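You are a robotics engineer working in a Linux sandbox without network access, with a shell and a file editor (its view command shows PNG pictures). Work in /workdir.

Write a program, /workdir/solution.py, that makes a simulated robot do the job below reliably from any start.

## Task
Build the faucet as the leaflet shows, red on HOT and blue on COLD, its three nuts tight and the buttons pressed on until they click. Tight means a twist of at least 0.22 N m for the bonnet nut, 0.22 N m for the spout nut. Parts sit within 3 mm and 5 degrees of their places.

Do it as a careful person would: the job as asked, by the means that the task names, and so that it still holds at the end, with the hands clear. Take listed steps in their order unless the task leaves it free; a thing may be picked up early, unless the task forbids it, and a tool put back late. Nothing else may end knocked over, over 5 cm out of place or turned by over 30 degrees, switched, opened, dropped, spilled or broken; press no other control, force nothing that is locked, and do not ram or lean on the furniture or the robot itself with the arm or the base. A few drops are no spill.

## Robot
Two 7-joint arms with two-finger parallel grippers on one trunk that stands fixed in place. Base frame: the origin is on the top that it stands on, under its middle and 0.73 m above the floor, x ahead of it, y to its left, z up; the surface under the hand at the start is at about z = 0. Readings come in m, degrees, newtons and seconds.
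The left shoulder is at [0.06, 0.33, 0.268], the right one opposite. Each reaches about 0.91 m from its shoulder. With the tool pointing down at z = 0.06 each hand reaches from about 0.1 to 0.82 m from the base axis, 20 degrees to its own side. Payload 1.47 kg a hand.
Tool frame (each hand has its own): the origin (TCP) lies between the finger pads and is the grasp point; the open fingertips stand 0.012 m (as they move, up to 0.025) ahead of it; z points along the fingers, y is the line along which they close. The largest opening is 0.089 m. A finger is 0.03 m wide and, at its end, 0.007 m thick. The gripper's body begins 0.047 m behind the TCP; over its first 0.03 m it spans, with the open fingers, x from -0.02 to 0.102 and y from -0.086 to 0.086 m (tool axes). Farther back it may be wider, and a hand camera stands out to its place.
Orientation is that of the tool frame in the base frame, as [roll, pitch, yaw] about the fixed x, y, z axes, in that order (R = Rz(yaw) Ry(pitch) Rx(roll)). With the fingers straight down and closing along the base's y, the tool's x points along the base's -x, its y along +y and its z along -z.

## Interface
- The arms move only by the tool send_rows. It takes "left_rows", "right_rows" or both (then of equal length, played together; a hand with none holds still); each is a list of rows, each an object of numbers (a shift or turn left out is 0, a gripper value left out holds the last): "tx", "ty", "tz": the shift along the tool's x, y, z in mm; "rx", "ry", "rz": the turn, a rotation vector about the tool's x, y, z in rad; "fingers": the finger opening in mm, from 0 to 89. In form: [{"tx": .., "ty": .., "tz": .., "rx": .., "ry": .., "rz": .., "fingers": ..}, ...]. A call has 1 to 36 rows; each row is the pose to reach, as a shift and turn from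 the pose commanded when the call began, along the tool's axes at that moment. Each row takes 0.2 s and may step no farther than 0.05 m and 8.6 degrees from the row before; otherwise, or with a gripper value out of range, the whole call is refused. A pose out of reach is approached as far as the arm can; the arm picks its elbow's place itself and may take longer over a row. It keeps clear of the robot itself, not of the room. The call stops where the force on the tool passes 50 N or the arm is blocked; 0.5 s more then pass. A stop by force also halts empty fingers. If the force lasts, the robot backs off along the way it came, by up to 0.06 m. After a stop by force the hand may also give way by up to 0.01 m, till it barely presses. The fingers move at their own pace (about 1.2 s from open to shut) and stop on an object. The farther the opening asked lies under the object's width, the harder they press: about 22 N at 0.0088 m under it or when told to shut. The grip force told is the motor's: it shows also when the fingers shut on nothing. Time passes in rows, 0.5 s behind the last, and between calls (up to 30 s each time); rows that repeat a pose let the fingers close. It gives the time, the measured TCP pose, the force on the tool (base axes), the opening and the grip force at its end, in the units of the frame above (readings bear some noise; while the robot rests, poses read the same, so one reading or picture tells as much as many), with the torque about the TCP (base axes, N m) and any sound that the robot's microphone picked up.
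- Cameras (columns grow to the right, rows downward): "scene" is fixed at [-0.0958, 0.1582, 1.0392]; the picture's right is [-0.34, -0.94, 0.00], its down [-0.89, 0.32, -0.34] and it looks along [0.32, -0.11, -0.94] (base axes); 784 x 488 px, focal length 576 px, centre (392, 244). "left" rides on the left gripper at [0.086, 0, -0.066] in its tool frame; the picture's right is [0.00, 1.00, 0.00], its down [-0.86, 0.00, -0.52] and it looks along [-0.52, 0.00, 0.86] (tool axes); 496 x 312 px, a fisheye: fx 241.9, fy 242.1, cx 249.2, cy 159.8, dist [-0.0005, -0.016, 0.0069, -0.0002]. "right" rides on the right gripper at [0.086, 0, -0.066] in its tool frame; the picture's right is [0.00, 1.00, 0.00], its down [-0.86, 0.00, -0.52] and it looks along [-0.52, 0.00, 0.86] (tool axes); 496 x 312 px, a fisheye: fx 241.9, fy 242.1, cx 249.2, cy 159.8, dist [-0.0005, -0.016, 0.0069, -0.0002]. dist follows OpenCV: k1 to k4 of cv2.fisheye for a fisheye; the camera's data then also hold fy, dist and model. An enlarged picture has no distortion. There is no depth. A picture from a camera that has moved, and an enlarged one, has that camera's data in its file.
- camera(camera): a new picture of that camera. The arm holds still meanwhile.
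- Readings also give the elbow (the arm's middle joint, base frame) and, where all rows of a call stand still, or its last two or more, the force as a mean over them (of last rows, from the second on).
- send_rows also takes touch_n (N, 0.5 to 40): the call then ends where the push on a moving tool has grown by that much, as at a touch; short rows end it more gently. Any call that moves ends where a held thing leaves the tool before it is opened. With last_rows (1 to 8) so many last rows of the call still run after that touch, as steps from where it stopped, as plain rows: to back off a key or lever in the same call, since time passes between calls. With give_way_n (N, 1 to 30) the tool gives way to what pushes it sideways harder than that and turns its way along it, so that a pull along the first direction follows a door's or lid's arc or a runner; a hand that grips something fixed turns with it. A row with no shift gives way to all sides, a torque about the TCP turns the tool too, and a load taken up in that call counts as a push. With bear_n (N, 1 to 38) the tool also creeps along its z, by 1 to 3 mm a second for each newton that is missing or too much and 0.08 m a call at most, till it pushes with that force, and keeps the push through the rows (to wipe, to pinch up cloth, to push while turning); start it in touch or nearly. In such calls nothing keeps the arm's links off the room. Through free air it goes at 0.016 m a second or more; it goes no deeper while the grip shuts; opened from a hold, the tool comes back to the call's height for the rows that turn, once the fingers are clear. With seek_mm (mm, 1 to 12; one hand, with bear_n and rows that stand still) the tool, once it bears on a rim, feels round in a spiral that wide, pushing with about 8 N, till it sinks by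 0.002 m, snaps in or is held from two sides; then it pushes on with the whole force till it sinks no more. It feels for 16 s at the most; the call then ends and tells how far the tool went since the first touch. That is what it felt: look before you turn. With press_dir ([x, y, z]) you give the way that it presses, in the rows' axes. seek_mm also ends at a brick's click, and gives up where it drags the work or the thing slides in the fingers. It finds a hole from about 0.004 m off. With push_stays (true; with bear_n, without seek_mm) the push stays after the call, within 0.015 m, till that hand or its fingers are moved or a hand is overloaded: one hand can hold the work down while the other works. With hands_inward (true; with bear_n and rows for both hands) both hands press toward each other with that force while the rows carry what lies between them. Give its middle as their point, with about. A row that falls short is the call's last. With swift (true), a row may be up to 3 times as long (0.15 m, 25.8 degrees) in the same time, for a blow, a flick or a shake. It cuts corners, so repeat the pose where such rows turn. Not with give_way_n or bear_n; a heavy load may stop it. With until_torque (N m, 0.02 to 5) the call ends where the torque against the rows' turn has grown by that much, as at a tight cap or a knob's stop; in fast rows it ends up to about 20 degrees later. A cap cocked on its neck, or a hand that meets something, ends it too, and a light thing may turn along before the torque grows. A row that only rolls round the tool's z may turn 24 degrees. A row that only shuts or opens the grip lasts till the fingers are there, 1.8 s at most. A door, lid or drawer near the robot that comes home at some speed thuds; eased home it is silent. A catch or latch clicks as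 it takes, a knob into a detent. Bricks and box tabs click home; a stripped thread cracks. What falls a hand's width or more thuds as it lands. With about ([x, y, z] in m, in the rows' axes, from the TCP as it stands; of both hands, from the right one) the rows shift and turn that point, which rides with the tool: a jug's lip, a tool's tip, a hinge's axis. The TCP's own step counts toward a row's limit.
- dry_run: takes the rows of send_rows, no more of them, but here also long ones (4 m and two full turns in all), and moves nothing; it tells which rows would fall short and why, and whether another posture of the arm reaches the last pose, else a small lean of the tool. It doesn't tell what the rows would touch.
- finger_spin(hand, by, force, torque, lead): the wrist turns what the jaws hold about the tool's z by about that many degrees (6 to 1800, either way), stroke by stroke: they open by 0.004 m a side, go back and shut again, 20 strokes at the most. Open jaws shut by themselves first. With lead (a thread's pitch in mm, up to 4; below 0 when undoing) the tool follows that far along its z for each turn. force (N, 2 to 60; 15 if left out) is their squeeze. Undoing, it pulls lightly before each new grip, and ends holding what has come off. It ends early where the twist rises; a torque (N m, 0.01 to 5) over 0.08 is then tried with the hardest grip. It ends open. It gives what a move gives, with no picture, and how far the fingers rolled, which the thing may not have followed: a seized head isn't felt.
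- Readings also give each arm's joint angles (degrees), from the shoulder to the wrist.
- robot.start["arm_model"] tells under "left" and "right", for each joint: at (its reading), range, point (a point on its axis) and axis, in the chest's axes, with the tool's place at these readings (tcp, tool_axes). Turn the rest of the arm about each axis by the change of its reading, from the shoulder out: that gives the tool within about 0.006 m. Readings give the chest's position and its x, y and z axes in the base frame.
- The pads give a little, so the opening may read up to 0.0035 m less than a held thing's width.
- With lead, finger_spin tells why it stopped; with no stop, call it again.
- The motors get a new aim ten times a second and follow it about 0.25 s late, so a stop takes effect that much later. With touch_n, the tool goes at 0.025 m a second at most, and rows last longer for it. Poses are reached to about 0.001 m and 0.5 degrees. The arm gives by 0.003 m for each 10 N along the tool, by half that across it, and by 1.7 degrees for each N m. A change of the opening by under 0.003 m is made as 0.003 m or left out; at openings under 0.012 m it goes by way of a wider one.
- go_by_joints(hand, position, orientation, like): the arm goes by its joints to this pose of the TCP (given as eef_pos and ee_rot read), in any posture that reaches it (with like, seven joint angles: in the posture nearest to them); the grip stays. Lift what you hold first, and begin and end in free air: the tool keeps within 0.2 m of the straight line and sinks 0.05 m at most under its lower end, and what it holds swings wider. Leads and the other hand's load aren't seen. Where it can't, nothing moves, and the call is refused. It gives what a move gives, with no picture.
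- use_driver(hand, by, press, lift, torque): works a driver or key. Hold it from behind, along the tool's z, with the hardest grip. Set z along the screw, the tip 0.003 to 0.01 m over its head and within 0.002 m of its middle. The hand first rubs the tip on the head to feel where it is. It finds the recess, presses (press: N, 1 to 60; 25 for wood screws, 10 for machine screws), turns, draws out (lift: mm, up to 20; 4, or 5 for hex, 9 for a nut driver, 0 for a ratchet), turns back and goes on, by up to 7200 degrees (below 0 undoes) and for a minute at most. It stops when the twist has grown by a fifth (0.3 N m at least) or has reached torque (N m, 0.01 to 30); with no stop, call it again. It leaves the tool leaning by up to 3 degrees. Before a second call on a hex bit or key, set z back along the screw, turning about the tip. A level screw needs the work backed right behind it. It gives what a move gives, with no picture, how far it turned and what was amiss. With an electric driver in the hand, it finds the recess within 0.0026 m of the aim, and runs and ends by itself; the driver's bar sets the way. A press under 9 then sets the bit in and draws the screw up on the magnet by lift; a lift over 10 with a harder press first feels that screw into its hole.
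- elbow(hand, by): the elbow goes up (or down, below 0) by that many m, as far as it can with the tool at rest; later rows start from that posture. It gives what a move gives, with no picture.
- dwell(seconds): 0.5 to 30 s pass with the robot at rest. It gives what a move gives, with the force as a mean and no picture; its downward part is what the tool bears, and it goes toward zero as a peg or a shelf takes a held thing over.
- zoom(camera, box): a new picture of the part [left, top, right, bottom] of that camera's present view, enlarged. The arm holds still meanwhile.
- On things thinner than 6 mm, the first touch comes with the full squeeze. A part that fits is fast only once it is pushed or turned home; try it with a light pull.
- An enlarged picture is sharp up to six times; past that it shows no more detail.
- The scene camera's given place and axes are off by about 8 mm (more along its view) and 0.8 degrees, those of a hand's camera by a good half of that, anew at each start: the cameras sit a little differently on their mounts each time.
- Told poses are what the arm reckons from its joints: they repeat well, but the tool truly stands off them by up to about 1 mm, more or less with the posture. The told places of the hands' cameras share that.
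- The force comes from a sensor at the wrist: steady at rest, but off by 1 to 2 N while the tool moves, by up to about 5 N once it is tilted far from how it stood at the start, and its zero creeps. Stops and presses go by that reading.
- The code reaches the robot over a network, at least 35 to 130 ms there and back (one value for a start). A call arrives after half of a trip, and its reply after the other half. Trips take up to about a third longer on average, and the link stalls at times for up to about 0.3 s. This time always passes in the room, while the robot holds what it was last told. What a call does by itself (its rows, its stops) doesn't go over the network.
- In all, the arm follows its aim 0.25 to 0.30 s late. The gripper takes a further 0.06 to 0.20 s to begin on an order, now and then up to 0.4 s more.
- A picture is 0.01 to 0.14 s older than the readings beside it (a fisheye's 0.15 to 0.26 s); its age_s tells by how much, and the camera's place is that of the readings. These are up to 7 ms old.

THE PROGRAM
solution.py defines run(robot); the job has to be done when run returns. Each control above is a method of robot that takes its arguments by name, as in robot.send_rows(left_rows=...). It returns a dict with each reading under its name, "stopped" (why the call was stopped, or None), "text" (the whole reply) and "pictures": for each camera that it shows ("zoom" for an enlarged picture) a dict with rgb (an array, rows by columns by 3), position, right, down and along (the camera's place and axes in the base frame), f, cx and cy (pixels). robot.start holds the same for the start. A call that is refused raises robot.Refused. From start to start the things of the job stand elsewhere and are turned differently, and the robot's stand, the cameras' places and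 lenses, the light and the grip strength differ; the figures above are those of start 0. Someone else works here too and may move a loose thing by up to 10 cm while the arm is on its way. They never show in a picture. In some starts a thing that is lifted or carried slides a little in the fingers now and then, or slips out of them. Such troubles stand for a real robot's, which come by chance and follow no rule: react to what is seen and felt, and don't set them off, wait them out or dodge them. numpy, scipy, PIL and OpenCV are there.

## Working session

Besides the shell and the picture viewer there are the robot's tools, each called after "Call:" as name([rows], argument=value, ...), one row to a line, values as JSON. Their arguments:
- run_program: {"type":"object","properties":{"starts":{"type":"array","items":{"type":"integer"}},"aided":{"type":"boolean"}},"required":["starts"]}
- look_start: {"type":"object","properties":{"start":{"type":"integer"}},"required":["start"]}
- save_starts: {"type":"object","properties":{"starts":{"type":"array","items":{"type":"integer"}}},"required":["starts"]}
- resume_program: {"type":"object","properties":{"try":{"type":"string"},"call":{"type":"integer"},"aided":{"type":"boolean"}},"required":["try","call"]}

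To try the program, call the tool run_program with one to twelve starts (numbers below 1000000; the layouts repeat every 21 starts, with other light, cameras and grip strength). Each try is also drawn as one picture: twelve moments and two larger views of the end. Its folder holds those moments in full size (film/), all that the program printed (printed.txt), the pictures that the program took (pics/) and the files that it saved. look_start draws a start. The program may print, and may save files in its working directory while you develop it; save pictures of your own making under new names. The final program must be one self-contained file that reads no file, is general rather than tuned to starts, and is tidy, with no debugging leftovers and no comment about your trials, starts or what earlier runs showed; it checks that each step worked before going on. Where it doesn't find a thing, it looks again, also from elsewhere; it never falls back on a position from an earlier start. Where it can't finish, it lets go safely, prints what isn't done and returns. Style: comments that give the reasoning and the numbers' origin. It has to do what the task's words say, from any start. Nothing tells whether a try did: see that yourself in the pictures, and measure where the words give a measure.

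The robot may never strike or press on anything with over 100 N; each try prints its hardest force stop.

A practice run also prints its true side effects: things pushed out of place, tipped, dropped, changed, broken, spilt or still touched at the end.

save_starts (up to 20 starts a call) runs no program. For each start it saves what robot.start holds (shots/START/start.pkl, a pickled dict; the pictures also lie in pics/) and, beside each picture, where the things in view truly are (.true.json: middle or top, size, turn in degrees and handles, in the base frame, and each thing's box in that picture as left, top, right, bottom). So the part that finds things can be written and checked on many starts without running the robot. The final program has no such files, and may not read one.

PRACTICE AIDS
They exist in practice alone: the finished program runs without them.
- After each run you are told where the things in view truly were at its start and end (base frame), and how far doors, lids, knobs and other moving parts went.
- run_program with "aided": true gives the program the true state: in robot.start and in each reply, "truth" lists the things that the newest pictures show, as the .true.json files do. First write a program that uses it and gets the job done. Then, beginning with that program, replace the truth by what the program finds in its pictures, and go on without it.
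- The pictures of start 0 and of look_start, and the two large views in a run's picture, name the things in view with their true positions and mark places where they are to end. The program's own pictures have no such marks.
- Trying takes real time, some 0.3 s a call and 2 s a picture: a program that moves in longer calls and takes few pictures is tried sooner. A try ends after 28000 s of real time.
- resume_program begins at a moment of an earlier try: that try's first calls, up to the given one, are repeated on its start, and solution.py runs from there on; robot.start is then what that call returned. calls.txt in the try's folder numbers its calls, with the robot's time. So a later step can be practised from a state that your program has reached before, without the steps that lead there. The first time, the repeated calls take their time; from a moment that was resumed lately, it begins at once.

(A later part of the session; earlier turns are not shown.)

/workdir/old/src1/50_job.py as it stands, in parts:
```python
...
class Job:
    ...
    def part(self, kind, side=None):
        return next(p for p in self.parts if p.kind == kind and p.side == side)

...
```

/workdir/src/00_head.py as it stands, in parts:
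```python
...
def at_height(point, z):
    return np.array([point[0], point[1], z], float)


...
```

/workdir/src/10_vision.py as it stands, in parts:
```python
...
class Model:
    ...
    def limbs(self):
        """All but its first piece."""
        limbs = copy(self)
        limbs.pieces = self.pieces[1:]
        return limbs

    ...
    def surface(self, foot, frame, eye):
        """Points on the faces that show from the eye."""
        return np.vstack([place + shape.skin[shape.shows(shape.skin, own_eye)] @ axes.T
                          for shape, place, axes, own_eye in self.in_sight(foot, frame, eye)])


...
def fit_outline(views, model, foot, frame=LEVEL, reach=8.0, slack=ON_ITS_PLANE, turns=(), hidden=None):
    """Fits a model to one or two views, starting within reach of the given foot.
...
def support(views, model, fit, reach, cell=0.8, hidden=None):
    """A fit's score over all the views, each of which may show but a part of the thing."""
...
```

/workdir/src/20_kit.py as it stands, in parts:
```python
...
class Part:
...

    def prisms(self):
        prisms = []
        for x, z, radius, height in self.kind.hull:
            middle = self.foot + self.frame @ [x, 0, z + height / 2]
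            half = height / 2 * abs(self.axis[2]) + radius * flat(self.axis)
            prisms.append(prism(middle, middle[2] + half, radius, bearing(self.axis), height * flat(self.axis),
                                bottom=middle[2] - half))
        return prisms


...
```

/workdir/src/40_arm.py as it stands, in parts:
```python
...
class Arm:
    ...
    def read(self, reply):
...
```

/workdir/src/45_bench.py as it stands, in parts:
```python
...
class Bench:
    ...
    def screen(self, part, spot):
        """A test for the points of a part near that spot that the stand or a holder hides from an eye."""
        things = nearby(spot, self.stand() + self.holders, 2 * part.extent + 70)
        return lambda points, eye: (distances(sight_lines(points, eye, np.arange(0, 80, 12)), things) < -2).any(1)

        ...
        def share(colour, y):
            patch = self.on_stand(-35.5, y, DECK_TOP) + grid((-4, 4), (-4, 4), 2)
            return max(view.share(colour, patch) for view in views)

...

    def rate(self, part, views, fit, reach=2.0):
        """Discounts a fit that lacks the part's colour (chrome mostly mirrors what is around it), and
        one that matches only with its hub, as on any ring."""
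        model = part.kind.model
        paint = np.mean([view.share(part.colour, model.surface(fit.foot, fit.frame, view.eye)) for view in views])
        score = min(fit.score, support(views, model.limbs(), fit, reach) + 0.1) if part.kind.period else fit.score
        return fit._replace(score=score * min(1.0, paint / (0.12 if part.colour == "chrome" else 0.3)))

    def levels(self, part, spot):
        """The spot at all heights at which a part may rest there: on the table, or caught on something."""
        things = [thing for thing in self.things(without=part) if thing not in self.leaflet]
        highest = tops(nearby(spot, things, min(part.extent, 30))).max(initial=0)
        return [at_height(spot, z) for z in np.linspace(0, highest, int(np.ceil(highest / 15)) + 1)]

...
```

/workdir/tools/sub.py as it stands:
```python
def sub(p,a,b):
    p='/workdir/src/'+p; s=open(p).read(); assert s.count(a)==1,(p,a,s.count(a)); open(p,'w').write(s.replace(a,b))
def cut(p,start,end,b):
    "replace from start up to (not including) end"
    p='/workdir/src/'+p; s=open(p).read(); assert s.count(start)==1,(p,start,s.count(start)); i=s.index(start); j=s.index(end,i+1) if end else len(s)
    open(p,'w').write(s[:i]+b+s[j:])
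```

```bash
cd /workdir && cat src/60_handle.py
```

```text
# ---------------------------------------------------------------- picking up and passing on

FINGER_PLAY = 12.0  # how much wider than a part the jaws open for it
MEETING_PLACE = np.array([330.0, 0.0, 280.0])  # over the stand, where both arms are at ease even when level


class Handler(Lookout):
    """Gets a part into a hand, the right way up."""

    def grasp_pose(self, hold, floors):
        """The tool on a loose part, drawn back to keep the tips off what it rests on; and by how much."""
        pose = hold.tool(hold.part.foot, hold.part.frame)
        tips = [[x, side * (hold.width / 2 + 8), fingertip(hold.width)] for x in (-15, 15) for side in (-1, 1)]
        back = max(0, rise_needed(pose.tcp + tips @ pose.axes.T, floors, 1.6)) / -pose.axes[2, 2]
        return pose.back(back), back

    def grasps(self, part, holds):
        """The ways to take a part that leave room for the hand, easiest first. Each is an arm, the
        poses from which it looks at the part and at which it grips, and the hold."""
        floors, things = self.bench.around(part)
        things = nearby(part.middle, things, 250)
        top, options = at_height(part.middle, part.top), []
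        for hold in holds:
            pose, back = self.grasp_pose(hold, floors)
            poses, room = [pose], np.inf
            while back <= hold.spare and room > 1.5 and len(poses) < 9:
                points = poses[-1].hand(hold.width + FINGER_PLAY)
                room = min(room, clearance(points, things), clearance(points, COLUMNS) - 4,
                           np.inf if clearance(points, floors) > 0 else 0)
                # It backs along the fingers' line, until the camera has a view and nothing is overhead.
                if len(poses) > 3 and not roofed(points, things):
                    break
                poses.append(poses[-1].back(28) if poses[1:] else hold.approach(pose))
            if not (3 < len(poses) < 9 and room > 1.5):
                continue
            hover = poses[-1]
            sight = clearance(np.linspace(top, hover.tcp + hover.axes @ CAMERA_PLACE, 12)[1:], things + COLUMNS)
            # In degrees of lean, roughly: room for the fingers and for the camera's view count most.
            cost = (angle_between(pose.axes[:, 2], -UP) * 0.5 + abs(wrap(hold.pitch, 90)) * (0.5 + 8 / part.height)
                    + 2 * max(0, 10 - room) + np.clip(part.radius - sight, 0, 20) + 0.5 * abs(hold.width - part.kind.widths[hold.end or TOP])
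                    + 100 * (not hold.ready) + 60 * (hold.end == TOP and not hold.ready)
                    + sum(40 for yaw in part.failed_yaws if abs(wrap(pose.yaw - yaw, 180)) < 25))
            options += [(cost + 0.2 * max(0, strain + 30) + 0.02 * abs(arm.wrist_turn(pose)) + 3 * arm.parked
                         + 0.015 * flat(pose.tcp - arm.shoulder), arm, [hover, pose], hold)
                        for arm in self.arms for strain in [max(arm.strain(pose), arm.strain(hover))] if strain <= 0]
        chosen = []
        for _, arm, (hover, pose), hold in sorted(options, key=lambda option: option[0]):
            if not any(arm is rival and abs(wrap(pose.yaw - other.yaw)) < 40 and abs(pose.lean - other.lean) < 12
                       for rival, (_, other), _ in chosen):
                chosen.append((arm, [hover, pose], hold))
        return chosen

    def proper_grasps(self, part):
        """The plate is too long to be lifted clear of the deck by a leaning hand, or from under its edge."""
        holds = table_holds(part)
        if part.kind_name == "plate" and part.top < 20:
            holds = [hold for hold in holds if abs(wrap(hold.pitch, 180)) < 10 and not roofed(part.outline(), self.bench.stand())]
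        return self.grasps(part, holds)

    def unblock(self, part):
        """Makes room around a part: sets a loose neighbour aside, or else slides the part itself."""
        for other in self.bench.parts:
            if other is not part and other.foot is not None and not other.done \
                    and flat(other.middle - part.middle) < part.extent + other.extent + 50:
                foot, other.foot = other.foot, None
                helps = self.proper_grasps(part)
                other.foot = foot
                if helps and other.axis[2] > 0.99 and not first_floor(other.kind_name) and self.proper_grasps(other):
                    log("set aside", other.name)
                    return self.set_down(self.pick(other))
        self.slide(part)

    def slide(self, part):
        """Slides a part to where there is room, with one corner of the shut fingers: hooked into the
        plate's or the ring's hole, or pressing on the top of anything else."""
        start, top = part.foot, at_height(part.middle, part.top)
        others = self.bench.around(part)[1] + COLUMNS
        shadows = [thing[:3] + [-np.inf] + thing[4:] for thing in others]  # under the deck there is no room either
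        outline = part.outline() * [1, 1, 0] + UP
        moves = []
        for distance, direction in product((25, 45, 70), range(0, 360, 15)):
            rooms = [clearance(outline + d * heading(direction), shadows) for d in range(0, distance + 1, 5)]
            if min(rooms) > min(rooms[0], 2) - 0.5:
                moves.append((0.4 * distance - min(rooms[-1], 35), distance * heading(direction)))
        ways = []
        for cost, move in sorted(moves, key=lambda move: move[0])[:8]:
            part.foot = start + move
            cost += 100 * (not self.proper_grasps(part))
            part.foot = start
            for yaw, lean in product(range(0, 360, 20), (22, 34, -22, -34)):
                pose = Pose(top, yaw, lean)
                pose = pose.moved(-pose.axes @ [-15 * np.sign(lean), 0, fingertip(0)])
                poses = [pose.moved(75 * UP), pose, pose.moved(1.3 * move)]
                room = min(clearance(p.hand(0) - 5 * UP, others) for p in poses[1:])
                # The corner's steep side leads, as its flat side would ride up out of a hole.
                askew = abs(wrap(yaw + 180 * (lean > 0) - bearing(move)))
                ways += [(cost + 3 * max(0, 10 - room) + 0.2 * max(0, strain + 30) + 0.3 * askew + abs(lean) / 3, arm, poses, move)
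                         for arm in self.arms for strain in [max(map(arm.strain, poses))] if room > 0 > strain]
        arm, poses, move = self.reachable([way[1:] for way in sorted(ways, key=lambda way: way[0])])
        log("slide", part.name, arm.name, poses[1], move)
        self.go(arm, poses[0], fingers=40)
        self.look_closely(arm, part)
        pose = poses[1].moved(part.foot - start)
        arm.fingers(0)
        arm.line(pose.moved(25 * UP))
        if arm.feel(pose.moved(-5 * UP), 4, 1.5):
            arm.send([arm.pose] * 4 + arm.between(arm.pose, arm.pose.moved(move), 4), bear_n=4, press_dir=(-UP @ arm.axes).tolist())
            play = 0.0
        else:
            play = 10.0  # from the hole's middle to its wall
            arm.feel(arm.pose.moved(move + play * unit(move)), 12)
        log("slid", play, arm.tcp - pose.tcp, arm.force)
        part.foot = part.foot + at_height(arm.tcp - pose.tcp, 0) - play * unit(move)
        arm.line(arm.pose.moved(-play / 3 * unit(move)))
        arm.line(arm.pose.moved(75 * UP))

    def grip(self, arm, hold, foot, frame):
        """Shuts the jaws on a part that has this pose."""
        arm.fingers(0)
        log("gripped", hold.part.name, arm.gap, arm.reply[arm.name + "_finger_force"], arm.force)
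        if not hold.width - 5.5 < arm.gap < hold.width + 4:  # the pads give by up to 3.5 mm, and rubber by more
            arm.fingers(hold.width + FINGER_PLAY)
            raise Trouble("the fingers did not close on it")
        # The jaws centre the part between them, and square it to their faces.
        arm.hold = hold._replace(foot=np.where([1, 0, 1], (foot - arm.tcp) @ arm.axes, hold.foot))

    def line_up(self, part):
        """Brings a hand to where it sees that the part is as the grasp was planned for."""
        for _ in range(4):
            ways = self.proper_grasps(part)
            if len(ways) < 3 or part.failed_yaws[1:]:
                ways += self.grasps(part, makeshift_holds(part))
            if not ways:
                self.unblock(part)
                continue
            arm, (hover, _), hold = self.reachable(ways)
            log("plan", part.name, arm.name, hover, "end", hold.end, "pitch", hold.pitch, len(ways))
            self.go(arm, hover, fingers=hold.width + FINGER_PLAY)
            if self.look_closely(arm, part) < 5:
                return arm, hold
        raise Trouble("the hand does not get lined up with it")

    def pick(self, part):
        try:
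            arm, hold = self.line_up(part)
        except Trouble:
            part.lose(part.last_place if part.foot is None else part.middle)
            raise
        pose, _ = self.grasp_pose(hold, self.bench.around(part)[0])
        hover, foot, frame = arm.pose, part.foot, part.frame
        part.failed_yaws.append(pose.yaw)
        part.lose(part.middle)
        try:
            if (arm.feel(hold.approach(pose).back(10), 15, 15) or arm.feel(pose, 8)) and np.linalg.norm(arm.tcp - pose.tcp) > 2.5:
                log("met", arm.tcp - pose.tcp, arm.force)
                raise Trouble("the fingers met something on their way to it")
            self.grip(arm, hold, foot, frame)
            part.failed_yaws = []
            dev_lifted(self, arm)
            if roofed(arm.body(pose), self.bench.things()):
                arm.move([pose.moved(3 * UP)] + arm.between(pose.moved(3 * UP), hover.moved(3 * UP), 6))
                return arm
            arm.send(arm.between(arm.pose, pose.moved(30 * UP), 6))
            if arm.tcp[2] < pose.tcp[2] + 20:  # folded up close to its shoulder, the arm can rise only outward
                log("outward", arm.tcp - pose.tcp, arm.joints)
                arm.line(hover, 6)
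        except Trouble:
            arm.line(hover)
            raise
        return arm

    def set_down(self, arm):
        """Puts the held part on the freest spot of the table nearby."""
        part, hold = arm.hold.part, arm.hold
        rest = turn([0, np.radians(14), 0]) if part.kind_name == "spout" else LEVEL  # on its hub and its nozzle
        things, ways = self.bench.obstacles()[1:] + COLUMNS, []
        spots = grid((150, 500), (-400, 400), 25)
        rooms = plan_distances(spots, things).min(1)
        for index in np.argsort(0.05 * flat(spots - arm.tcp) - np.minimum(rooms, 70))[:25]:
            for yaw in range(0, 360, 30):
                frame, offset = part.stance(yawed(yaw) @ (rest if hold.ready else part.frame))
                pose = hold.tool(spots[index] + offset, frame)
                room = min(clearance(arm.body(p), things) for p in (pose, pose.moved(50 * UP)))
                if room > 10 and arm.strain(pose) < -10 and not roofed(arm.body(pose), things):
                    ways.append((0.05 * flat(pose.tcp - arm.tcp) - min(room, 50) + 0.05 * abs(arm.wrist_turn(pose)), pose))
        _, (above, pose), _ = self.reachable([(arm, [pose.moved(12 * UP), pose], None)
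                                              for _, pose in sorted(ways, key=lambda way: way[0])])
        self.go(arm, above)
        for _ in range(2):  # the force's reading may jump by a few newtons as the hand sets off
            if not arm.feel(pose.moved(-3 * UP), 5, 1.5) or arm.tcp[2] < pose.tcp[2] + 2:
                break
        log("set down", part.name, arm.held_pose()[0], arm.tcp - pose.tcp, arm.force)
        self.let_go(arm)
        arm.line(hold.approach(arm.pose))
        self.bench.record(part, Fit(1.0, part.foot + (pose.tcp[2] - hold.tool(part.foot, part.frame).tcp[2]) * UP, part.frame))

    def let_go(self, arm):
        part, width = arm.hold.part, arm.hold.width
        part.foot, part.frame = arm.held_pose()
        arm.hold = None
        arm.fingers(width + 8)

    def meetings(self, giver, taker):
        """Ways to pass a part on, as the giver's pose, and the taker's hold and pose; easiest first.
        The hands point at each other, or form a V that is open at the top."""
        hold, things, options = giver.hold, self.bench.things(), []
        for take in next_holds(hold):
            between = unit(hold.frame[2] - take.frame[2])  # in the part's axes, from the giver to the taker
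            for spin in range(0, 360, 15):
                toward = [0.0, -giver.side, 0.0]
                frame = frame_around(np.array(toward)) @ yawed(spin) @ frame_around(between).T
                foot = MEETING_PLACE - frame @ (hold.frame.T @ (fingertip(hold.width) * UP - hold.foot))
                give, pose = hold.tool(foot, frame), take.tool(foot, frame)
                room = hand_distances((pose.back(5).hand(take.width + 8) - give.tcp) @ give.axes, hold.width).min()
                strain = max(giver.strain(give), taker.strain(pose), taker.strain(pose.back(150)))
                if room > -2 and strain < 0 and clearance(np.vstack([giver.body(give), pose.hand(89)]), things) > 15:
                    # Best with the fingers pointing down, and the cameras on top.
                    options.append((sum(60 * p.axes[2, 2] - 30 * p.axes[2, 0] + 0.1 * abs(arm.wrist_turn(p))
                                        for arm, p in ((giver, give), (taker, pose))) + 5 * max(0, 3 - room), give, take, pose))
        return [option[1:] for option in sorted(options, key=lambda option: option[0])]

    def hand_over(self, giver):
        """Passes a part that was picked up on its side or upside down to the other hand."""
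        taker = self.arms[giver is self.arms[0]]
        part = giver.hold.part
        for give, take, pose in self.meetings(giver, taker)[:8]:
            self.make_room(giver)
            if giver.can_follow(giver.route(give, self.bench.obstacles())):
                self.go(giver, give)
                giver.raise_elbow()
                if taker.can_follow(taker.route(pose.back(150), self.bench.obstacles()) + [pose]):
                    break
        else:
            raise Trouble("the hands cannot meet")
        log("meet", part.name, give, pose, take.end)
        self.travel(taker, pose.back(150), fingers=89)
        taker.raise_elbow()
        try:
            self.take_over(giver, taker, take)
        finally:
            empty = giver if taker.hold else taker
            empty.line(empty.pose.back(40), 8)
            empty.line(empty.pose.back(100))
            self.park(empty)
        part.frame = LEVEL if take.end == TOP else DOWNWARD
        return taker

    def take_over(self, giver, taker, take):
        """The two arms disagree by up to 4 mm, so the taker goes by what it sees itself."""
        part, (foot, frame) = take.part, giver.held_pose()
        middle, views = foot + frame @ part.centre, []
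        for aside in (-40, 40):
            pose = take.tool(foot, frame).back(30 + part.extent / 2 + part.height / 2)
            taker.line(pose.moved(aside * pose.axes[:, 1]))
            views.append(taker.zoom(middle, min(part.extent, 100) + 16))
        turns = LEVEL if part.kind.period else frame_around(frame[:, 2]).T[:2]
        fit = fit_outline(views, part.kind.model, foot, frame, 9, np.diag([5.0, 5.0, 5.0]), turns, giver.hides)
        keep_all("meet", part.name, views, foot, frame, giver.tcp, giver.axes, giver.gap)
        log("met", part.name, fit.score, "off", (fit.foot + fit.frame @ part.centre - middle) @ pose.axes, angle_between(fit.frame[:, 2], frame[:, 2]), true_hold(giver))
        if fit.score < 0.3:
            raise Trouble("the other hand does not see it between the fingers")
        pose = take.tool(fit.foot, fit.frame)
        taker.line(take.approach(pose), fingers=take.width + 8)
        taker.feel(pose.back(5), 5, 3.0)
        if taker.feel(pose, 4, 0.7):  # on a short part, the two pairs of fingertips meet
            taker.line(taker.pose.back(0.8))
        short = (pose.tcp - taker.tcp) @ pose.axes[:, 2]
        log("felt", short, take.spare, taker.force, giver.force)
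        if short > take.spare:
            raise Trouble("the other hand does not get its fingers around it")
        self.grip(taker, take, fit.foot, fit.frame)
        width, giver.hold = giver.hold.width, None
        giver.fingers(width + FINGER_PLAY)
        log("passed", taker.force, giver.force)
```

```bash
cd /workdir && cat src/70_job.py src/90_run.py src/dev.py src/dev_drop.py src/dev_run.py; cat tools/s.sh tools/build.sh
```

```text
# ---------------------------------------------------------------- the job

NUT_TORQUE = 0.32  # N m: the 0.22 asked for, with a margin for the wrist sensor's drift
THREAD_PITCH = 1.5
SPOUT_DRAG = 2.0  # how far its nut takes the spout along, clockwise, as it gets tight
# The fingers' gap for pressing a part home, clear of the post or stem that sticks out through it.
STRADDLE = {"plate": 40, "ring": 32, "spout": 32, "shroud": 14, "handle": 12}


class Job(Handler):
    def place(self, arm, part, height):
        """The point at that height on the axis of the part's post, as this arm reckons it."""
        return at_height(arm.posts[self.bench.side(part.post)], height)

    def square_yaw(self, part):
        return bearing(self.bench.frame[:, 0]) + {"plate": 90, "spout": 180}.get(part.kind_name, 0)

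    def fitting_frame(self, arm):
        """The held part's turn on its post: square to the stand, and the easiest for the arm."""
        part, things = arm.hold.part, self.bench.things() + COLUMNS
        points = hand_points(arm.hold.width + 8)
        points = points[points[:, 2] < -15]

        def cost(frame):
            pose = arm.hold.tool(self.place(arm, part, part.kind.stop), frame)
            room = clearance(pose.tcp + points @ pose.axes.T, things)
            # The posts were measured with the wrist within 70 degrees of the working yaw.
            return (max(0, abs(wrap(pose.yaw - self.working_yaw(arm))) - 45) + 20 * max(0, 10 - room)
                    + 0.3 * abs(arm.wrist_turn(pose) - arm.wrist_turn(arm.pose)) + 50 * max(0, arm.strain(pose) + 5))

        square = self.square_yaw(part) + SPOUT_DRAG * (part.kind_name == "spout")
        return min(map(yawed, square + np.arange(0, 360, part.kind.period or 5)), key=cost)

    def measure_on_post(self, arm, part, frame):
        """The part's best fit anywhere along its post; the seat wins unless another is clearly better."""
        kind, place = part.kind, self.place(arm, part, 0)
        view = arm.zoom(at_height(place, kind.seat + part.height), 34 + kind.period / 12)
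        model, turns = (kind.model.hub(), []) if part.kind_name == "spout" else (kind.model, [UP] * bool(kind.period))
        fits = [self.bench.rate(part, [view], fit_outline([view], model, at_height(place, z), frame, 2,
                                                          np.diag([0.5, 0.5, 2]), turns, self.bench.screen(part, place)))
                for z in np.arange(kind.seat, kind.entry + 3, 4)]
        keep("after", part.name, view, place, frame, arm.tcp, arm.axes, arm.gap, truth_of(part))
        log("on post", part.name, fits[0].score, fits[0].foot - at_height(place, kind.seat), "best", max(fits, key=by_score)[:2], "yaw", bearing(fits[0].frame[:, 0]), truth_of(part))
        return max(fits, key=lambda fit: fit.score * (1.2 if fit is fits[0] else 1))

    def lower(self, arm):
        """Brings the held part over its post and down as far as the hand can take it."""
        part, frame = arm.hold.part, self.fitting_frame(arm)
        kind, spout = part.kind, part.kind_name == "spout"
        self.go(arm, arm.hold.tool(self.place(arm, part, kind.entry + 15), frame))
        self.look_in_hand(arm)
        arm.feel(arm.hold.tool(self.place(arm, part, kind.entry + 3), frame), 4)
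        goal = arm.hold.tool(self.place(arm, part, kind.stop - 1), frame).tcp[2]
        # A push of over 5 N swivels the spout in the pads. Once well on its post, it is left to the fingertips.
        force, deep_enough = (5, POST_TOP[0] - 12) if spout else (12, kind.stop + 2)
        for attempt in range(3):
            arm.feel(arm.pose.at_height(goal), force, 1.5, give_way_n=1)  # the chamfers then steer the hand
            height = arm.held_pose()[0][2]
            log("lowered", part.name, arm.held_pose()[0] - self.place(arm, part, 0), "force", arm.force, arm.pose[1:], true_hold(arm))
            if height < deep_enough or attempt == 2:
                break
            arm.send([arm.pose] * 2, bear_n=min(force, 8), seek_mm=4, press_dir=(-UP @ arm.axes).tolist())
            log("sought", part.name, arm.held_pose()[0] - self.place(arm, part, 0), "force", arm.force)
            arm.line(arm.pose.moved(UP))
        if spout:  # if it has swivelled, its hub is higher than the hand reckons
            height = max(height, self.measure_on_post(arm, part, frame).foot[2] - 3)
        if height > max(deep_enough, kind.entry - (20 if spout else 4)):
            arm.line(arm.pose.moved((kind.entry + 10 - arm.held_pose()[0][2]) * UP), 6)
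            raise Trouble("it does not go onto its post")
        self.let_go(arm)
        part.on_post = True

    def go_over_post(self, arm, part, height, gap):
        """Brings the empty hand upright over the part's post, and only there changes the fingers' gap."""
        pose = Pose(self.place(arm, part, height), arm.pose.yaw)
        if flat(arm.tcp - pose.tcp) > 25 and (part.kind_name != "spout" or not part.on_post):
            pose = pose._replace(yaw=self.working_yaw(arm))
        self.go(arm, pose, margin=8)
        if abs(arm.gap - gap) > 3:
            arm.fingers(gap)

    def tighten(self, arm, part):
        """Runs a nut down with the wrist, which turns about the tool's own axis."""
        kind = part.kind
        reach = kind.tips + fingertip(kind.widths[TOP])  # from the nut's foot to the TCP
        place = self.place(arm, part, min(part.foot[2], kind.stop + 1) + reach)
        if np.linalg.norm(arm.tcp - place) > 15:
            self.go_over_post(arm, part, place[2] + 30, kind.widths[TOP] + FINGER_PLAY)
        pose = Pose(place, arm.pose.yaw)
        arm.line(pose.moved(3 * UP))
        arm.line(pose)
        for _ in range(6):  # a call makes two to three of the four and a half turns
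            stopped = arm.command("finger_spin", by=1440, force=15, torque=NUT_TORQUE, lead=THREAD_PITCH)
            log("spin", arm.pose, arm.tcp[2] - reach, arm.gap, arm.reply[arm.name + "_ft_torque"])
            if stopped and arm.tcp[2] - reach > kind.seat + 3.5:  # askew: turned back, it drops into the thread's start
                arm.command("finger_spin", by=-450, force=30, lead=-THREAD_PITCH)
            elif stopped and "torque asked for" in stopped:
                return
        raise Trouble("it does not get tight")

    def press(self, arm, part):
        """Pushes a part home with the fingertips; tells whether it then feels seated."""
        gap, kind = STRADDLE.get(part.kind_name, 0), part.kind
        reach = part.height + fingertip(gap)  # from the part's foot to the TCP
        self.go_over_post(arm, part, max(kind.entry, part.top) + fingertip(gap) + 10, gap)
        arm.feel(arm.pose.at_height(kind.seat + reach - 14), 25, 1.2)  # the arm gives by 8 mm under that force
        log("pressed", part.name, arm.tcp[2] - reach - kind.seat, arm.force)
        return abs(arm.tcp[2] - reach - kind.seat) < 2.5

    def seal_is_in(self, arm, part):
        """Straight down its bore, a seal that lies flat is a black ring around the brass floor."""
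        top = self.place(arm, part, part.kind.seat + part.height)
        pose = Pose(top, self.working_yaw(arm), 17)
        self.go(arm, pose._replace(tcp=at_height(top, 240) - pose.axes @ CAMERA_PLACE), fingers=45)
        view = arm.zoom(top, 18)
        ring, floor = (view.share("black", top + radius * heading(np.arange(0, 360, 10.0))) for radius in (7, 1.5))
        keep("bore", part.name, view, top, truth_of(part))
        log("bore", ring, floor, truth_of(part))
        return ring > 0.7 and floor < 0.5

    def see_on_post(self, arm, part):
        """Looks whether the part is on its post, and notes how it sits there."""
        if part.kind_name == "seal":
            fit = Fit(float(self.seal_is_in(arm, part)), self.place(arm, part, part.kind.seat), LEVEL)
        else:
            self.go_over_post(arm, part, 185, max(arm.gap, 45))
            fit = self.measure_on_post(arm, part, yawed(part.yaw))
        part.foot, part.frame, part.on_post = fit.foot, fit.frame, True
        if fit.score < 0.33:
            part.lose(self.place(arm, part, part.kind.entry))
        return part.on_post

    def sits_right(self, arm, part):
        if not self.see_on_post(arm, part):
            raise Trouble("it is not on its post")
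        askew = abs(wrap(part.yaw - self.square_yaw(part), 90)) if part.kind_name == "handle" else 0
        return abs(part.foot[2] - part.kind.seat) < 2.5 and askew < 3.5

    def square_spout(self, arm):
        """Tells whether the spout still points straight ahead after its nut was tightened. If not,
        shutting the jaws around its tube turns it back."""
        (spout,) = self.bench.named("spout")
        foot, square = self.place(arm, spout, spout.kind.seat), yawed(self.square_yaw(spout))
        self.go(arm, Pose(at_height(foot + square @ [90, 0, 0], 250), self.working_yaw(arm)), fingers=60)
        view = arm.zoom(foot + square @ [75, 0, 45], 100)
        turned = [square @ yawed(angle) for angle in np.arange(-20, 20.1, 0.5)]
        spout.frame = max(turned, key=lambda frame: best_shift(view, *SPOUT.outline(foot, frame, view.eye), 0.5, 0.4)[1])
        keep("spout", "spout", view, foot, square, truth_of(spout))
        log("spout yaw", wrap(spout.yaw - self.square_yaw(spout)), truth_of(spout), self.square_yaw(spout))
        if abs(wrap(spout.yaw - self.square_yaw(spout))) < 3:
            return True
        pose = tube_hold(spout, 90, 0, 0).tool(foot, square @ yawed(SPOUT_DRAG / 2))
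        self.go(arm, pose.moved(50 * UP), fingers=89)
        arm.feel(pose, 8)
        arm.fingers(20)
        arm.fingers(60)
        arm.line(pose.moved(50 * UP))
        return False

    def finish(self, arm, part):
        """Makes a part that is on its post fast, and checks it. What does not sit right is taken
        off again by the next attempt, except for a nut, which that one tightens anew."""
        if part.kind_name.endswith("nut"):
            self.tighten(arm, part)
            part.done = self.sits_right(arm, part) and (part.kind_name != "spout nut" or self.square_spout(arm))
        elif part.kind_name in ("spout", "button"):
            part.on_post = self.press(arm, part) or self.sits_right(arm, part)
            part.done = part.on_post and (part.kind_name == "spout" or "snap" in arm.heard)
        else:
            if not (seated := self.sits_right(arm, part)):
                self.press(arm, part)
                seated = self.sits_right(arm, part)
            part.on_post = part.done = seated
        if not part.done:
            raise Trouble("it does not sit right")
        part.foot = self.place(arm, part, part.kind.seat)

    def empty_hands(self):
        for arm in self.arms:
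            if arm.hold:
                self.set_down(arm)

    def fit(self, part):
        """One attempt to fit a part, from wherever the last attempt left it."""
        self.empty_hands()
        arm = min(self.arms, key=lambda arm: arm.parked)
        if part.foot is None:
            fell_at_post = part.last_place is not None and flat(part.last_place - self.place(arm, part, 0)) < 20
            if not (fell_at_post and self.see_on_post(arm, part)):
                self.find(part)
        if not part.on_post:
            arm = self.pick(part)
            if arm.hold.end is None:
                self.set_down(arm)
                arm = self.pick(part)
            if arm.hold.end is None:
                raise Trouble("it lies so that no hand gets a good hold of it")
            while not arm.hold.ready:
                arm = self.hand_over(arm)
            self.lower(arm)
        self.finish(arm, part)

    def build(self):
        persist("the survey", self.survey, 3)
        for part in self.bench.parts:
            for arm in self.arms:
                arm.heard = ""
            persist("the " + part.name, lambda: self.fit(part), 10)

    def withdraw(self):
        persist("putting a part down", self.empty_hands, 3)
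        for arm in self.arms:
            persist("clearing the hands", lambda: self.park(arm), 3)


def persist(name, step, attempts):
    for _ in range(attempts):
        try:
            return step()
        except Trouble as trouble:
            print(f"Trouble with {name}: {trouble}")
    raise Trouble(f"{attempts} attempts at {name} have failed")


def run(robot):
    job = Job(robot)
    for stage in (job.build, job.withdraw):
        try:
            stage()
        except Trouble as trouble:
            print("Giving up:", trouble)
    missing = [part.name for part in job.bench.parts if not part.done]
    print("Not done: " + ", ".join(missing) if missing else "The faucet is built.")


import pickle, os, time
np.set_printoptions(precision=1, suppress=True, linewidth=250)
DEV = dict(calls=0, truth={}, clock=0.0)
def fmt(a):
    if isinstance(a, (float, np.floating)): return "%.2f" % a
    if isinstance(a, (tuple, list)): return "(" + " ".join(fmt(x) for x in a) + ")"
    if isinstance(a, dict): return " ".join(str(k) + "=" + fmt(x) for k, x in a.items())
    return str(a)
def log(*a):
    if a[0] == "dry ok": return
    with open("log.txt", "a") as f: _print("[%d %.0fs]" % (DEV["calls"], DEV["clock"]), *[fmt(x) for x in a], file=f)
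import builtins; _print = builtins.print
def print(*a): _print(*a); log("PRINT", *a)
def sounds(r):
    known = ("stops so far", "clock", "left", "right", "chest", "head pan")
    return [l[:330].replace("; the commanded pose is now the measured one", "") for l in r["text"].split("\n") if not l.startswith(known) and "changed by as much" not in l and l.strip()]
def log_reply(arm):
    s = sounds(arm.reply)
    if s: log("   reply", s)
TRUE_NAME = {"plate": "cover plate", "diverter": "spray diverter", "ring": "bearing ring", "spout": "swivel spout", "seal": "valve seal", "shroud": "valve shroud", "handle": "cross handle"}
def truths(part):
    n = TRUE_NAME.get(part.kind_name, part.name if part.kind_name in ("cartridge", "button") else part.kind_name)
    return [t for t in DEV.get("latest", []) if t["name"] == n]
def truth_of(part): return [(np.array(t["centre"]) * 1000, t["foot_top_z"][0] * 1000, t["yaw"], t["tilt"]) for t in truths(part)]
def true_hold(arm):
    T = truth_of(arm.hold.part)
    if not T: return ""
    foot, frame = arm.held_pose(); c = foot + frame @ ([83, 0, 41.5] if arm.hold.part.kind_name == "spout" else [0, 0, arm.hold.part.height / 2])
    t = min(T, key=lambda t: np.linalg.norm(t[0] - c))
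    return "TRUE shift %s tilt %s" % ((t[0] - c) @ arm.axes, t[3])
class Counting:
    def __init__(self, robot): self.r = robot; self.start = robot.start; self.Refused = robot.Refused
    def __getattr__(self, name):
        def call(**kw):
            DEV["calls"] += 1; out = getattr(self.r, name)(**kw)
            if out.get("truth"): DEV["latest"] = out["truth"]
            DEV["clock"] = out.get("clock", DEV["clock"])
            return out
        return call
def keep(tag, kind, view, *rest):
    d = dict(view.__dict__); d.pop("fields"); d["rgb"] = cv2.imencode(".png", view.rgb[..., ::-1])[1]
    with open("kept.pkl", "ab") as f: pickle.dump((DEV["calls"], tag, kind, d, rest), f)
def keep_all(tag, kind, views, *rest):
    for v in views: keep(tag, kind, v, *rest)
def dev_lifted(job, arm): pass
def packed(v):
    d = dict(v.__dict__); d["fields"] = {}; d["rgb"] = cv2.imencode(".png", v.rgb)[1]; return d
def unpacked(d):
    v = View.__new__(View); v.__dict__.update(d); v.rgb = cv2.imdecode(d["rgb"], 1); return v
def save_state(job):
    if not os.path.exists("first.pkl"): pickle.dump({(a.name, s): [packed(v) for v in vs] for (a, s), vs in job.first_views.items()}, open("first.pkl", "wb"))
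    P = job.bench.parts
    st = dict(bench={k: v for k, v in job.bench.__dict__.items() if k != "parts"}, parts=[{k: v for k, v in p.__dict__.items() if k != "kind"} for p in P],
              arms=[dict(mount=a.mount, parked=a.parked, gains=a.gains, posts=a.posts, lens=a.lens, bias=a.bias, heard=a.heard) for a in job.arms],
              holds=[a.hold and (P.index(a.hold.part), tuple(a.hold[1:])) for a in job.arms], calls=DEV["calls"])
    pickle.dump(st, open("state_%d.pkl" % DEV["calls"], "wb"))
def restore(job, path):
    st = pickle.load(open(path, "rb")); job.bench.__dict__.update(st["bench"]); DEV["calls"] += st["calls"]
    for p, d in zip(job.bench.parts, st["parts"]): p.__dict__.update(d)
    for a, d, h in zip(job.arms, st["arms"], st["holds"]):
        a.__dict__.update(d); a.hold = h and Hold(job.bench.parts[h[0]], *h[1]); a.read(a.reply); a.resume()
    names = {a.name: a for a in job.arms}
    job.first_views = {(names[n], s): [unpacked(d) for d in ds] for (n, s), ds in pickle.load(open(os.path.dirname(path) + "/first.pkl", "rb")).items()}
    return job
def resumed(robot, path):
    robot = Counting(robot)
    robot.start = dict(robot.dwell(seconds=0.5), pictures=pickle.load(open("/workdir/shots/0/start.pkl", "rb"))["pictures"])
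    return restore(Job(robot), path)
_fit, _run = Job.fit, run
def fit(self, part):
    if part.done: return
    save_state(self); log("=====", part.name, "cpu", time.process_time()); return _fit(self, part)
Job.fit = fit
def guarded(f):
    try: f()
    except Exception:
        import traceback; log("CRASH", traceback.format_exc()); raise
def carry_on(robot, path, upto=99):
    job = resumed(robot, path); job.survey = lambda: None
    def go():
        try: job.build()
        except Trouble as t: print("Giving up:", t)
        job.withdraw()
    guarded(go)

_lower, FORCED = Job.lower, set()
def lower(self, arm):
    part = arm.hold.part
    rng = np.random.default_rng(int(abs(arm.posts[0][0] + arm.tcp[1]) * 1000) + SEED)
    if part.name in FORCED or rng.random() > CHANCE.get(part.kind_name, CHANCE["other"]): return _lower(self, arm)
    FORCED.add(part.name)
    goal = arm.hold.tool(self.place(arm, part, part.kind.entry + 15), self.fitting_frame(arm))
    route = arm.route(goal, self.bench.obstacles())
    if not arm.can_follow(route): return _lower(self, arm)
    k = rng.integers(1, len(route))
    if k > 20: arm.move(route[:k - 20]); route = route[k - 20:]; k = 20
    rows = arm.rows(route[:k + 1])
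    for r in rows[k - 1:]: r["fingers"] = float(arm.hold.width + 8)
    arm.call("send_rows", **{arm.name + "_rows": rows}); arm.resume()
    log("FORCED", part.name, k, len(route), route[k - 1].tcp + route[k - 1].axes @ arm.hold.foot)
    arm.fingers(0)
    log("STILL HELD"); return _lower(self, arm)
Job.lower = lower
def build(self):
    persist("the survey", self.survey, 3)
    for part in self.bench.parts:
        if part.kind_name in ("handle", "button") and not [p for p in self.bench.named("cartridge") if p.post == part.post][0].done: continue
        if part.kind_name == "spout nut" and not self.bench.named("spout")[0].done: continue
        for arm in self.arms: arm.heard = ""
        try: persist("the " + part.name, lambda: self.fit(part), 4)
        except Trouble as t: self.robot.camera(camera="scene"); log("FAILED", part.name, truth_of(part))
Job.build = build
SEED, CHANCE = 1, {"other": 0.6, "plate": 1}
def run(robot): guarded(lambda: _run(Counting(robot)))


def run(robot): guarded(lambda: _run(Counting(robot)))
#!/bin/bash
# s.sh run "part name" [width]: a part's log, without the routine lines
/workdir/tools/sec.sh $1 "$2" 2000 | grep -v "=====\|] plan\|] gripped\|in hand\|] spin\|fingers rolled\|DROPPED\|slipped out\|] ways\|] dry\|] not at\|reply (stops so far: [0-9]*, the hardest at [0-9]* N)\|] leads.*()$" | sed -E 's/^\[([0-9]*) [0-9]*s\]/\1/; s/  */ /g; s/\. / /g; s/\.\]/]/g; s/\.00([^0-9])/\1/g; s/\[ /[/g; s/([0-9]{2})\.[0-9]+/\1/g; s/ \]/]/g; s/\(0(\.0[0-9])? \[[^]]*\]\) ?//g' | sed "s/ $2//" | grep -v "leads.*()$" | cut -c1-${3:-170}
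#!/bin/bash
# build.sh [dev run file]  (no argument: final program)
cd /workdir
if [ -n "$1" ]; then cat src/[0-9]*.py src/dev.py src/$1.py > solution.py; else cat src/[0-9]*.py | python3 tools/strip_log.py > solution.py; fi
python3 -c "import ast;ast.parse(open('solution.py').read())"
```

```bash
cd /workdir && cat tools/sub.py && cat tools/t8.py && cat tools/t33.py && cat tools/off.py && cat tools/why.py
```

```text
def sub(p,a,b):
    p='/workdir/src/'+p; s=open(p).read(); assert s.count(a)==1,(p,a,s.count(a)); open(p,'w').write(s.replace(a,b))
def cut(p,start,end,b):
    "replace from start up to (not including) end"
    p='/workdir/src/'+p; s=open(p).read(); assert s.count(start)==1,(p,start,s.count(start)); i=s.index(start); j=s.index(end,i+1) if end else len(s)
    open(p,'w').write(s[:i]+b+s[j:])
ONLY='01234'
exec(open('/workdir/tools/off.py').read())
def truename(p): return TRUE_NAME.get(p.kind_name, p.name if p.kind_name in ("cartridge","button") else p.kind_name)
for run in SURVEYS[int(sys.argv[1])::2]:
    K,T=survey_of(run); V=[k[2] for k in K]; t=time.time()
    lines=[]
    for own in {k[1] for k in K}:
        W=[k[2] for k in K if k[1]==own]; g=WOOD/np.median(np.vstack([v.colours(grid((120, 450), (-430, 430), 12)) for v in W]),0)
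        for v in W: v.gains=g
    def log(*a):
        if a[0]=='refit': lines.append('refit%.2f'%a[1])
        else: lines.append(a[1][:5]+':'+','.join('%d'%(100*x) for x in a[-1][:3]))
    b=Bench(); ok=b.find_body(V); b.find_leaflet(V); b.read_labels(V); b.find_parts(V)
    bad=[]
    for p in b.parts:
        if p.foot is None: bad.append(p.name+' MISSING'); continue
        c=p.foot+p.frame@[83*(p.kind_name=='spout'),0,0]
        L=[(flat(np.array(x['centre'])*1000-c),x['yaw']) for x in T if x['name']==truename(p)]
        if L:
            d,y=min(L); dy=wrap(p.yaw-y+(90 if p.kind_name=='spout' else 0),p.kind.period) if p.kind.period else 0
            if d>13 or abs(dy)>4: bad.append('%s off %.0f yaw %.0f'%(p.name,d,dy))
    for x in T:
        if not any(p.foot is not None and truename(p)==x['name'] and flat(np.array(x['centre'])*1000-p.foot-p.frame@[83*(p.kind_name=='spout'),0,0])<16 for p in b.parts): bad.append('UNFOUND '+x['name'])
    _print(run,ok,b.hot_side,'yaw',round(bearing(b.frame[:,0])),'%.0fs'%(time.time()-t),' '.join(lines),'| nut',b.named('spout nut')[0].foot,bad,flush=True)
    pickle.dump(dict(b.__dict__,parts=[(p.foot,p.frame) for p in b.parts]),open('/workdir/runs/%s/bench.pkl'%run,'wb'))
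"""identify() on all kept pairs, with the bench as it was"""
exec(open('/workdir/tools/why.py').read().split("if __name__")[0])
def log(*a): pass
def upgraded(job):
    b=job.bench
    def up(L): return [t if len(t)==9 else list(t[:3])+[-np.inf]+list(t[3:]) for t in L]
    b.leaflet,b.holders=up(b.leaflet),up(b.holders); return job
def job_at(key):
    d='%s_start%s'%(key[:3],key[4:].split(':')[0]); c=int(key.split(':')[1])
    n=max(k for k in (int(f.split('_')[-1][:-4]) for f in glob.glob('/workdir/runs/%s/state_*.pkl'%d)) if k<=c)
    return upgraded(job_of(d,n))
def pairs(run):
    K=kept(run,'pair')
    for a,c in zip(K[::2],K[1::2]):
        job=job_at(a[0]); part=part_of(job,a[1]); part.foot=None
        yield a[0],job.bench,part,[a[2],c[2]],a[3][0],a[3][1]
if sys.argv[0].endswith('t33.py'):
  rows={}
  for run in sys.argv[1].split(','):
    for key,b,part,views,spot,T in pairs(run):
        if len(sys.argv)>2 and not any(w in part.name for w in sys.argv[2].split(',')): continue
        f=b.identify(part,views,spot); mid=f.foot+f.frame@(part.centre if part.kind_name!='spout' else [83,0,41.5])
        t=min(T,key=lambda t:flat(t[0]-spot)) if T else None
        if t is None: s='?%.2f/%d'%(f.score,angle_between(f.frame[:,2],UP))
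        elif flat(t[0]-spot)>25 or abs(t[0][2]-spot[2])>70: s='x%.2f'%f.score+(key[3:] if f.score>.4 else '')
        else: s='%s %.2f e%.0f t%d/%d'%(key[3:],f.score,np.linalg.norm(mid-t[0]),round(angle_between(f.frame[:,2],UP)),t[3])
        rows.setdefault(part.kind_name,[]).append(s)
  for k,v in rows.items(): _print(k,' | '.join(v))
"""offline harness: exec the sources, load kept views"""
import glob,pickle,sys,time
src="".join(open(f).read() for f in sorted(glob.glob('/workdir/src/[0-9]*.py')) if True)+open('/workdir/src/dev.py').read()
exec(compile(src,'solution','exec'))
def log(*a): pass
def kept(run,tag=None,kind=None):
    out=[]
    for path in sorted(glob.glob('/workdir/runs/%s*/kept.pkl'%run)):
        f=open(path,'rb')
        while True:
            try: c,t,k,d,rest=pickle.load(f)
            except EOFError: break
            if (tag and t!=tag) or (kind and k!=kind): continue
            v=View.__new__(View); v.__dict__.update(d); v.fields={}; v.rgb=np.ascontiguousarray(cv2.imdecode(d['rgb'],1)[...,::-1])
            n=path.split('/')[-2]
            out.append((n[:3]+'s'+n[9:]+':%d'%c,k,v,rest))
    return out
def draw(v,sets,gamma=1.0,label=''):
    im=np.ascontiguousarray((255*(v.rgb[...,::-1]/255.)**gamma).astype(np.uint8))
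    for pts,col in sets:
        for p in v.project(pts):
            if abs(p).max()<5000: cv2.circle(im,tuple(np.int32(np.round(p*8))),9,col,-1,cv2.LINE_AA,3)
    cv2.putText(im,label,(4,18),0,0.6,(0,255,0),2)
    return im
def ol(v,model,fit,col=(0,255,0)): return model.outline(fit.foot,fit.frame,v.eye)[0],col
def sheet(ims,cols,size,path='/workdir/v/a.png'):
    t=[]
    for im in ims:
        s=size/max(im.shape[:2]); r=cv2.resize(im,None,fx=s,fy=s,interpolation=cv2.INTER_AREA if s<1 else cv2.INTER_CUBIC)
        o=np.zeros((size,size,3),np.uint8); o[:r.shape[0],:r.shape[1]]=r[:size,:size]; t.append(o)
    while len(t)%cols: t.append(0*t[0])
    cv2.imwrite(path,np.vstack([np.hstack(t[k:k+cols]) for k in range(0,len(t),cols)]))
SURVEYS=['023_start%d'%k for k in (0,1,2,4)]+['024_start%d'%k for k in (3,5,7,9,11,13,15,17)]
def survey_of(run):
    K=[x for x in kept(run,'survey') if x[0].split(':')[0]==run[:3]+'s'+run[9:]]
    return K,pickle.load(open('/workdir/runs/%s/truth.pkl'%run,'rb'))
def crop(v,p,r,sets=(),label='',n=300):
    w=View.__new__(View); w.__dict__.update(v.__dict__); c=v.project(p); h=r*v.px_per_mm(p); s=n/2/h
    w.rgb=cv2.warpAffine(v.rgb,np.array([[s,0,n/2-s*c[0]],[0,s,n/2-s*c[1]]]),(n,n),flags=cv2.INTER_CUBIC); w.f=v.f*s; w.centre=(v.centre-c)*s+n/2
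    return draw(w,sets,label=label)
def bench_of(run):
    d=pickle.load(open('/workdir/runs/%s/bench.pkl'%run,'rb')); b=Bench(); P=d.pop('parts'); b.__dict__.update(d)
    for p,(f,fr) in zip(b.parts,P): p.foot,p.frame=f,fr
    return b
exec(open('/workdir/tools/off.py').read())
def log(*a): _print(*[fmt(x) for x in a])
class Fake:
    start=pickle.load(open('/workdir/shots/0/start.pkl','rb'))
def job_of(run,n): return restore(Job(Fake()),'/workdir/runs/%s/state_%d.pkl'%(run,n))
def part_of(job,name): return [p for p in job.bench.parts if p.name==name][0]
def label(job,t):
    b=job.bench
    for n,L in [('stand',b.stand()),('leaflet',b.leaflet),('holder',b.holders),('column',COLUMNS)]+[(p.name,p.prisms()) for p in b.parts if p.foot is not None]:
        for i,q in enumerate(L):
            if np.allclose(q,t): return '%s%d'%(n,i)
def why(job,p,n=4):
    b=job.bench; floors,things=b.around(p); things=things+COLUMNS; log(p.name,p.foot,'axis',p.axis,'stand',b.middle,'floors',[label(job,f) for f in floors[1:]]); rows=[]; cnt=[0,0,0]
    for hold in table_holds(p):
        pose,back=job.grasp_pose(hold,floors); near=hold.approach(pose); hv=job.hover(near)
        pts=np.vstack([q.hand(hold.width+12) for q in (pose,near)])
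        st=min(max(a.strain(pose),a.strain(hv)) for a in job.arms); cnt[0]+=1; cnt[1]+=st<=0; cnt[2]+=back<=hold.spare
        c=[clearance(pts,things),clearance(pts,floors)]
        if st<=0 and back<=hold.spare: rows.append((min(c[0],c[1]+1.5),fmt(pose),'end %d back %.1f/%.1f'%(hold.end,back,hold.spare),fmt(c),label(job,things[np.argmin([clearance(pts,[t]) for t in things])])))
    _print('  holds/reach/depth',cnt)
    for r in sorted(rows,key=lambda r:-r[0])[:n]: _print('  ',*r[1:])
if __name__=='__main__' and len(sys.argv)>3:
    for k in range(1,len(sys.argv),3):
        job=job_of(sys.argv[k],int(sys.argv[k+1])); why(job,part_of(job,sys.argv[k+2]))
```

```bash
cd /workdir && python3 - <<'E'
exec(open('tools/sub.py').read())
cut('45_bench.py','    def rate(self, part, views, fit, reach=2.0):','    def levels(self','''    def rate(self, part, views, fit, reach=2.0):
        """Discounts a fit that lacks the part's colour, or that matches only with its hub, as on any ring."""
        if part.kind.period:
            fit = fit._replace(score=min(fit.score, support(views, part.kind.model.limbs(), fit, reach) + 0.1))
        return part.painted(views, fit)

''')
sub('20_kit.py','''    def prisms(self):
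        prisms = []''','''    def painted(self, views, fit):
        """Discounts a fit that lacks the part's colour; chrome mostly mirrors what is around it."""
        paint = np.mean([view.share(self.colour, self.kind.model.surface(fit.foot, fit.frame, view.eye)) for view in views])
        return fit._replace(score=fit.score * min(1.0, paint / (0.12 if self.colour == "chrome" else 0.3)))

    def prisms(self):
        prisms = []''')
sub('70_job.py','''        fits = [self.bench.rate(part, [view], fit_outline([view], model, at_height(place, z), frame, 2,
                                                          np.diag([0.5, 0.5, 2]), turns, self.bench.screen(part, place)))
''','''        slack, hidden = np.diag([0.5, 0.5, 2]), self.bench.screen(part, place)
        fits = [part.painted([view], fit_outline([view], model, at_height(place, z), frame, 2, slack, turns, hidden))
''')
E
(python3 tools/t8.py 0 > v/t8_0.txt 2>&1 &) ; python3 tools/t8.py 1 > v/t8_1.txt 2>&1; sleep 20; cat v/t8_0.txt v/t8_1.txt | cut -c1-420
```

```text
023_start0 True 1 yaw 0 72s leafl:77 refit0.63 ring:88,68,53 bonne:90,89,62 butto:89,63,52 butto:83,53,46 seal:90,89,16 cartr:75,19,8 cartr:71,32,21 diver:72 spout:51,0,0 plate:82,53 shrou:74,66,31 handl:59,53,20 spout:55,35,25 | nut [ 451.6 -262.1   -0. ] []
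023_start2 True 1 yaw 0 70s leafl:71 refit0.45 ring:95,64,50 bonne:88,85,61 butto:90,72,8 butto:92,51,48 seal:90,89,24 cartr:77,32,13 cartr:72,35,17 diver:75,61 spout:54,36,0 plate:78,43 shrou:71,66,28 handl:59,49,5 spout:60,19,0 | nut [ 478.8 -252.7    0. ] []
024_start3 True 1 yaw 0 68s leafl:76 refit0.54 ring:95,80,46 bonne:86,85,63 butto:91,64,48 butto:89,54,17 seal:92,90,25 cartr:75,33,3 cartr:77,37,0 diver:73 spout:53,30,26 plate:60,51,48 shrou:71,66,36 handl:49,48,6 spout:59,36,31 | nut [ 515.1 -247.4   -0. ] ['cold handle off 4 yaw -5']
024_start7 True 1 yaw 0 71s leafl:81 refit0.60 ring:93,63,55 bonne:88,83,64 butto:91,63,17 butto:83,67,66 seal:92,87,24 cartr:74,28,7 cartr:69,50,40 diver:70,49 spout:33,25,20 plate:56,42 shrou:73,69,48 handl:55,49,19 spout:64,56,35 | nut [400.2 329.2  -0. ] ['spout MISSING', 'UNFOUND swivel spout']
024_start11 True 1 yaw 0 72s leafl:81 refit0.66 ring:94,72,49 bonne:88,86,62 butto:91,70,44 butto:93,48,45 seal:92,90,21 cartr:77,37,4 cartr:72,27,19 diver:71 spout:31,26,3 plate:87,49 shrou:72,67,44 handl:55,52,4 spout:74,61,34 | nut [510.5 334.9   0. ] ['spout MISSING', 'UNFOUND swivel spout']
024_start15 True 1 yaw 0 74s leafl:78 refit0.51 ring:95,72,50 bonne:87,85,56 butto:91,66,47 butto:91,64,42 seal:91,91,25 cartr:74,15,4 cartr:73,46,34 diver:78 spout:38,26,0 plate:75,53,51 shrou:72,65,45 handl:54,45,31 spout:66,56,37 | nut [416.8 425.3   0. ] ['spout MISSING', 'cold handle off 5 yaw 5', 'UNFOUND swivel spout']
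023_start1 True 1 yaw 0 69s leafl:86 refit0.52 ring:96,57,53 bonne:91,91,52 butto:92,62,50 butto:90,50,21 seal:89,89,25 cartr:69,44,31 cartr:67,11,10 diver:72 spout:47,27,27 plate:86,59,55 shrou:67,56,31 handl:54,51,2 spout:59,38,34 | nut [ 432.8 -214.3   -0. ] []
023_start4 True 1 yaw 0 69s leafl:67 refit0.51 ring:95,67,57 bonne:89,88,52 butto:91,63,54 butto:88,48,45 seal:90,90,16 cartr:72,45,39 cartr:71,9,6 diver:71 spout:61,36,20 plate:90,53,52 shrou:67,64,30 handl:59,57,3 spout:68,40,36 | nut [ 491.7 -188.5   -0. ] []
024_start5 True 1 yaw 0 74s leafl:85 refit0.40 ring:96,72,53 bonne:87,86,59 butto:82,74,72 butto:91,51,46 seal:91,90,36 cartr:70,46,30 cartr:73,25,23 diver:69 spout:48,42,19 plate:85,53,52 shrou:76,72,36 handl:55,46,2 spout:60,20,0 | nut [ 408.3 -189.9   -0. ] ['hot handle off 3 yaw -6', 'cold handle off 5 yaw -5']
024_start9 True 1 yaw 0 72s leafl:63 refit0.52 ring:95,61,51 bonne:87,85,63 butto:94,48,13 butto:94,54,48 seal:91,91,55 cartr:71,32,27 cartr:74,24,12 diver:64 spout:48,40,37 plate:80,53,50 shrou:68,66,38 handl:51,48,0 spout:61,38,36 | nut [ 421.9 -210.5    0. ] ['cold handle off 7 yaw 5']
024_start13 True 1 yaw 0 72s leafl:69 refit0.54 ring:96,68,51 bonne:92,89,60 butto:92,64,48 butto:89,61,48 seal:91,89,19 cartr:70,49,25 cartr:74,35,3 diver:80 spout:56,30,24 plate:89,56,54 shrou:70,67,28 handl:59,52,1 spout:55,0,0 | nut [ 416.2 -215.4    0. ] ['cold handle off 6 yaw -5']
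024_start17 True 1 yaw 0 72s leafl:86 refit0.53 ring:91,64,49 bonne:79,77,67 butto:92,53,49 butto:88,59,56 seal:92,91,57 cartr:70,41,36 cartr:65,52,30 diver:76 spout:44,0,0 plate:71,41,37 shrou:69,67,34 handl:53,49,5 spout:57,32,17 | nut [ 505.6 -266.7    0. ] []
```

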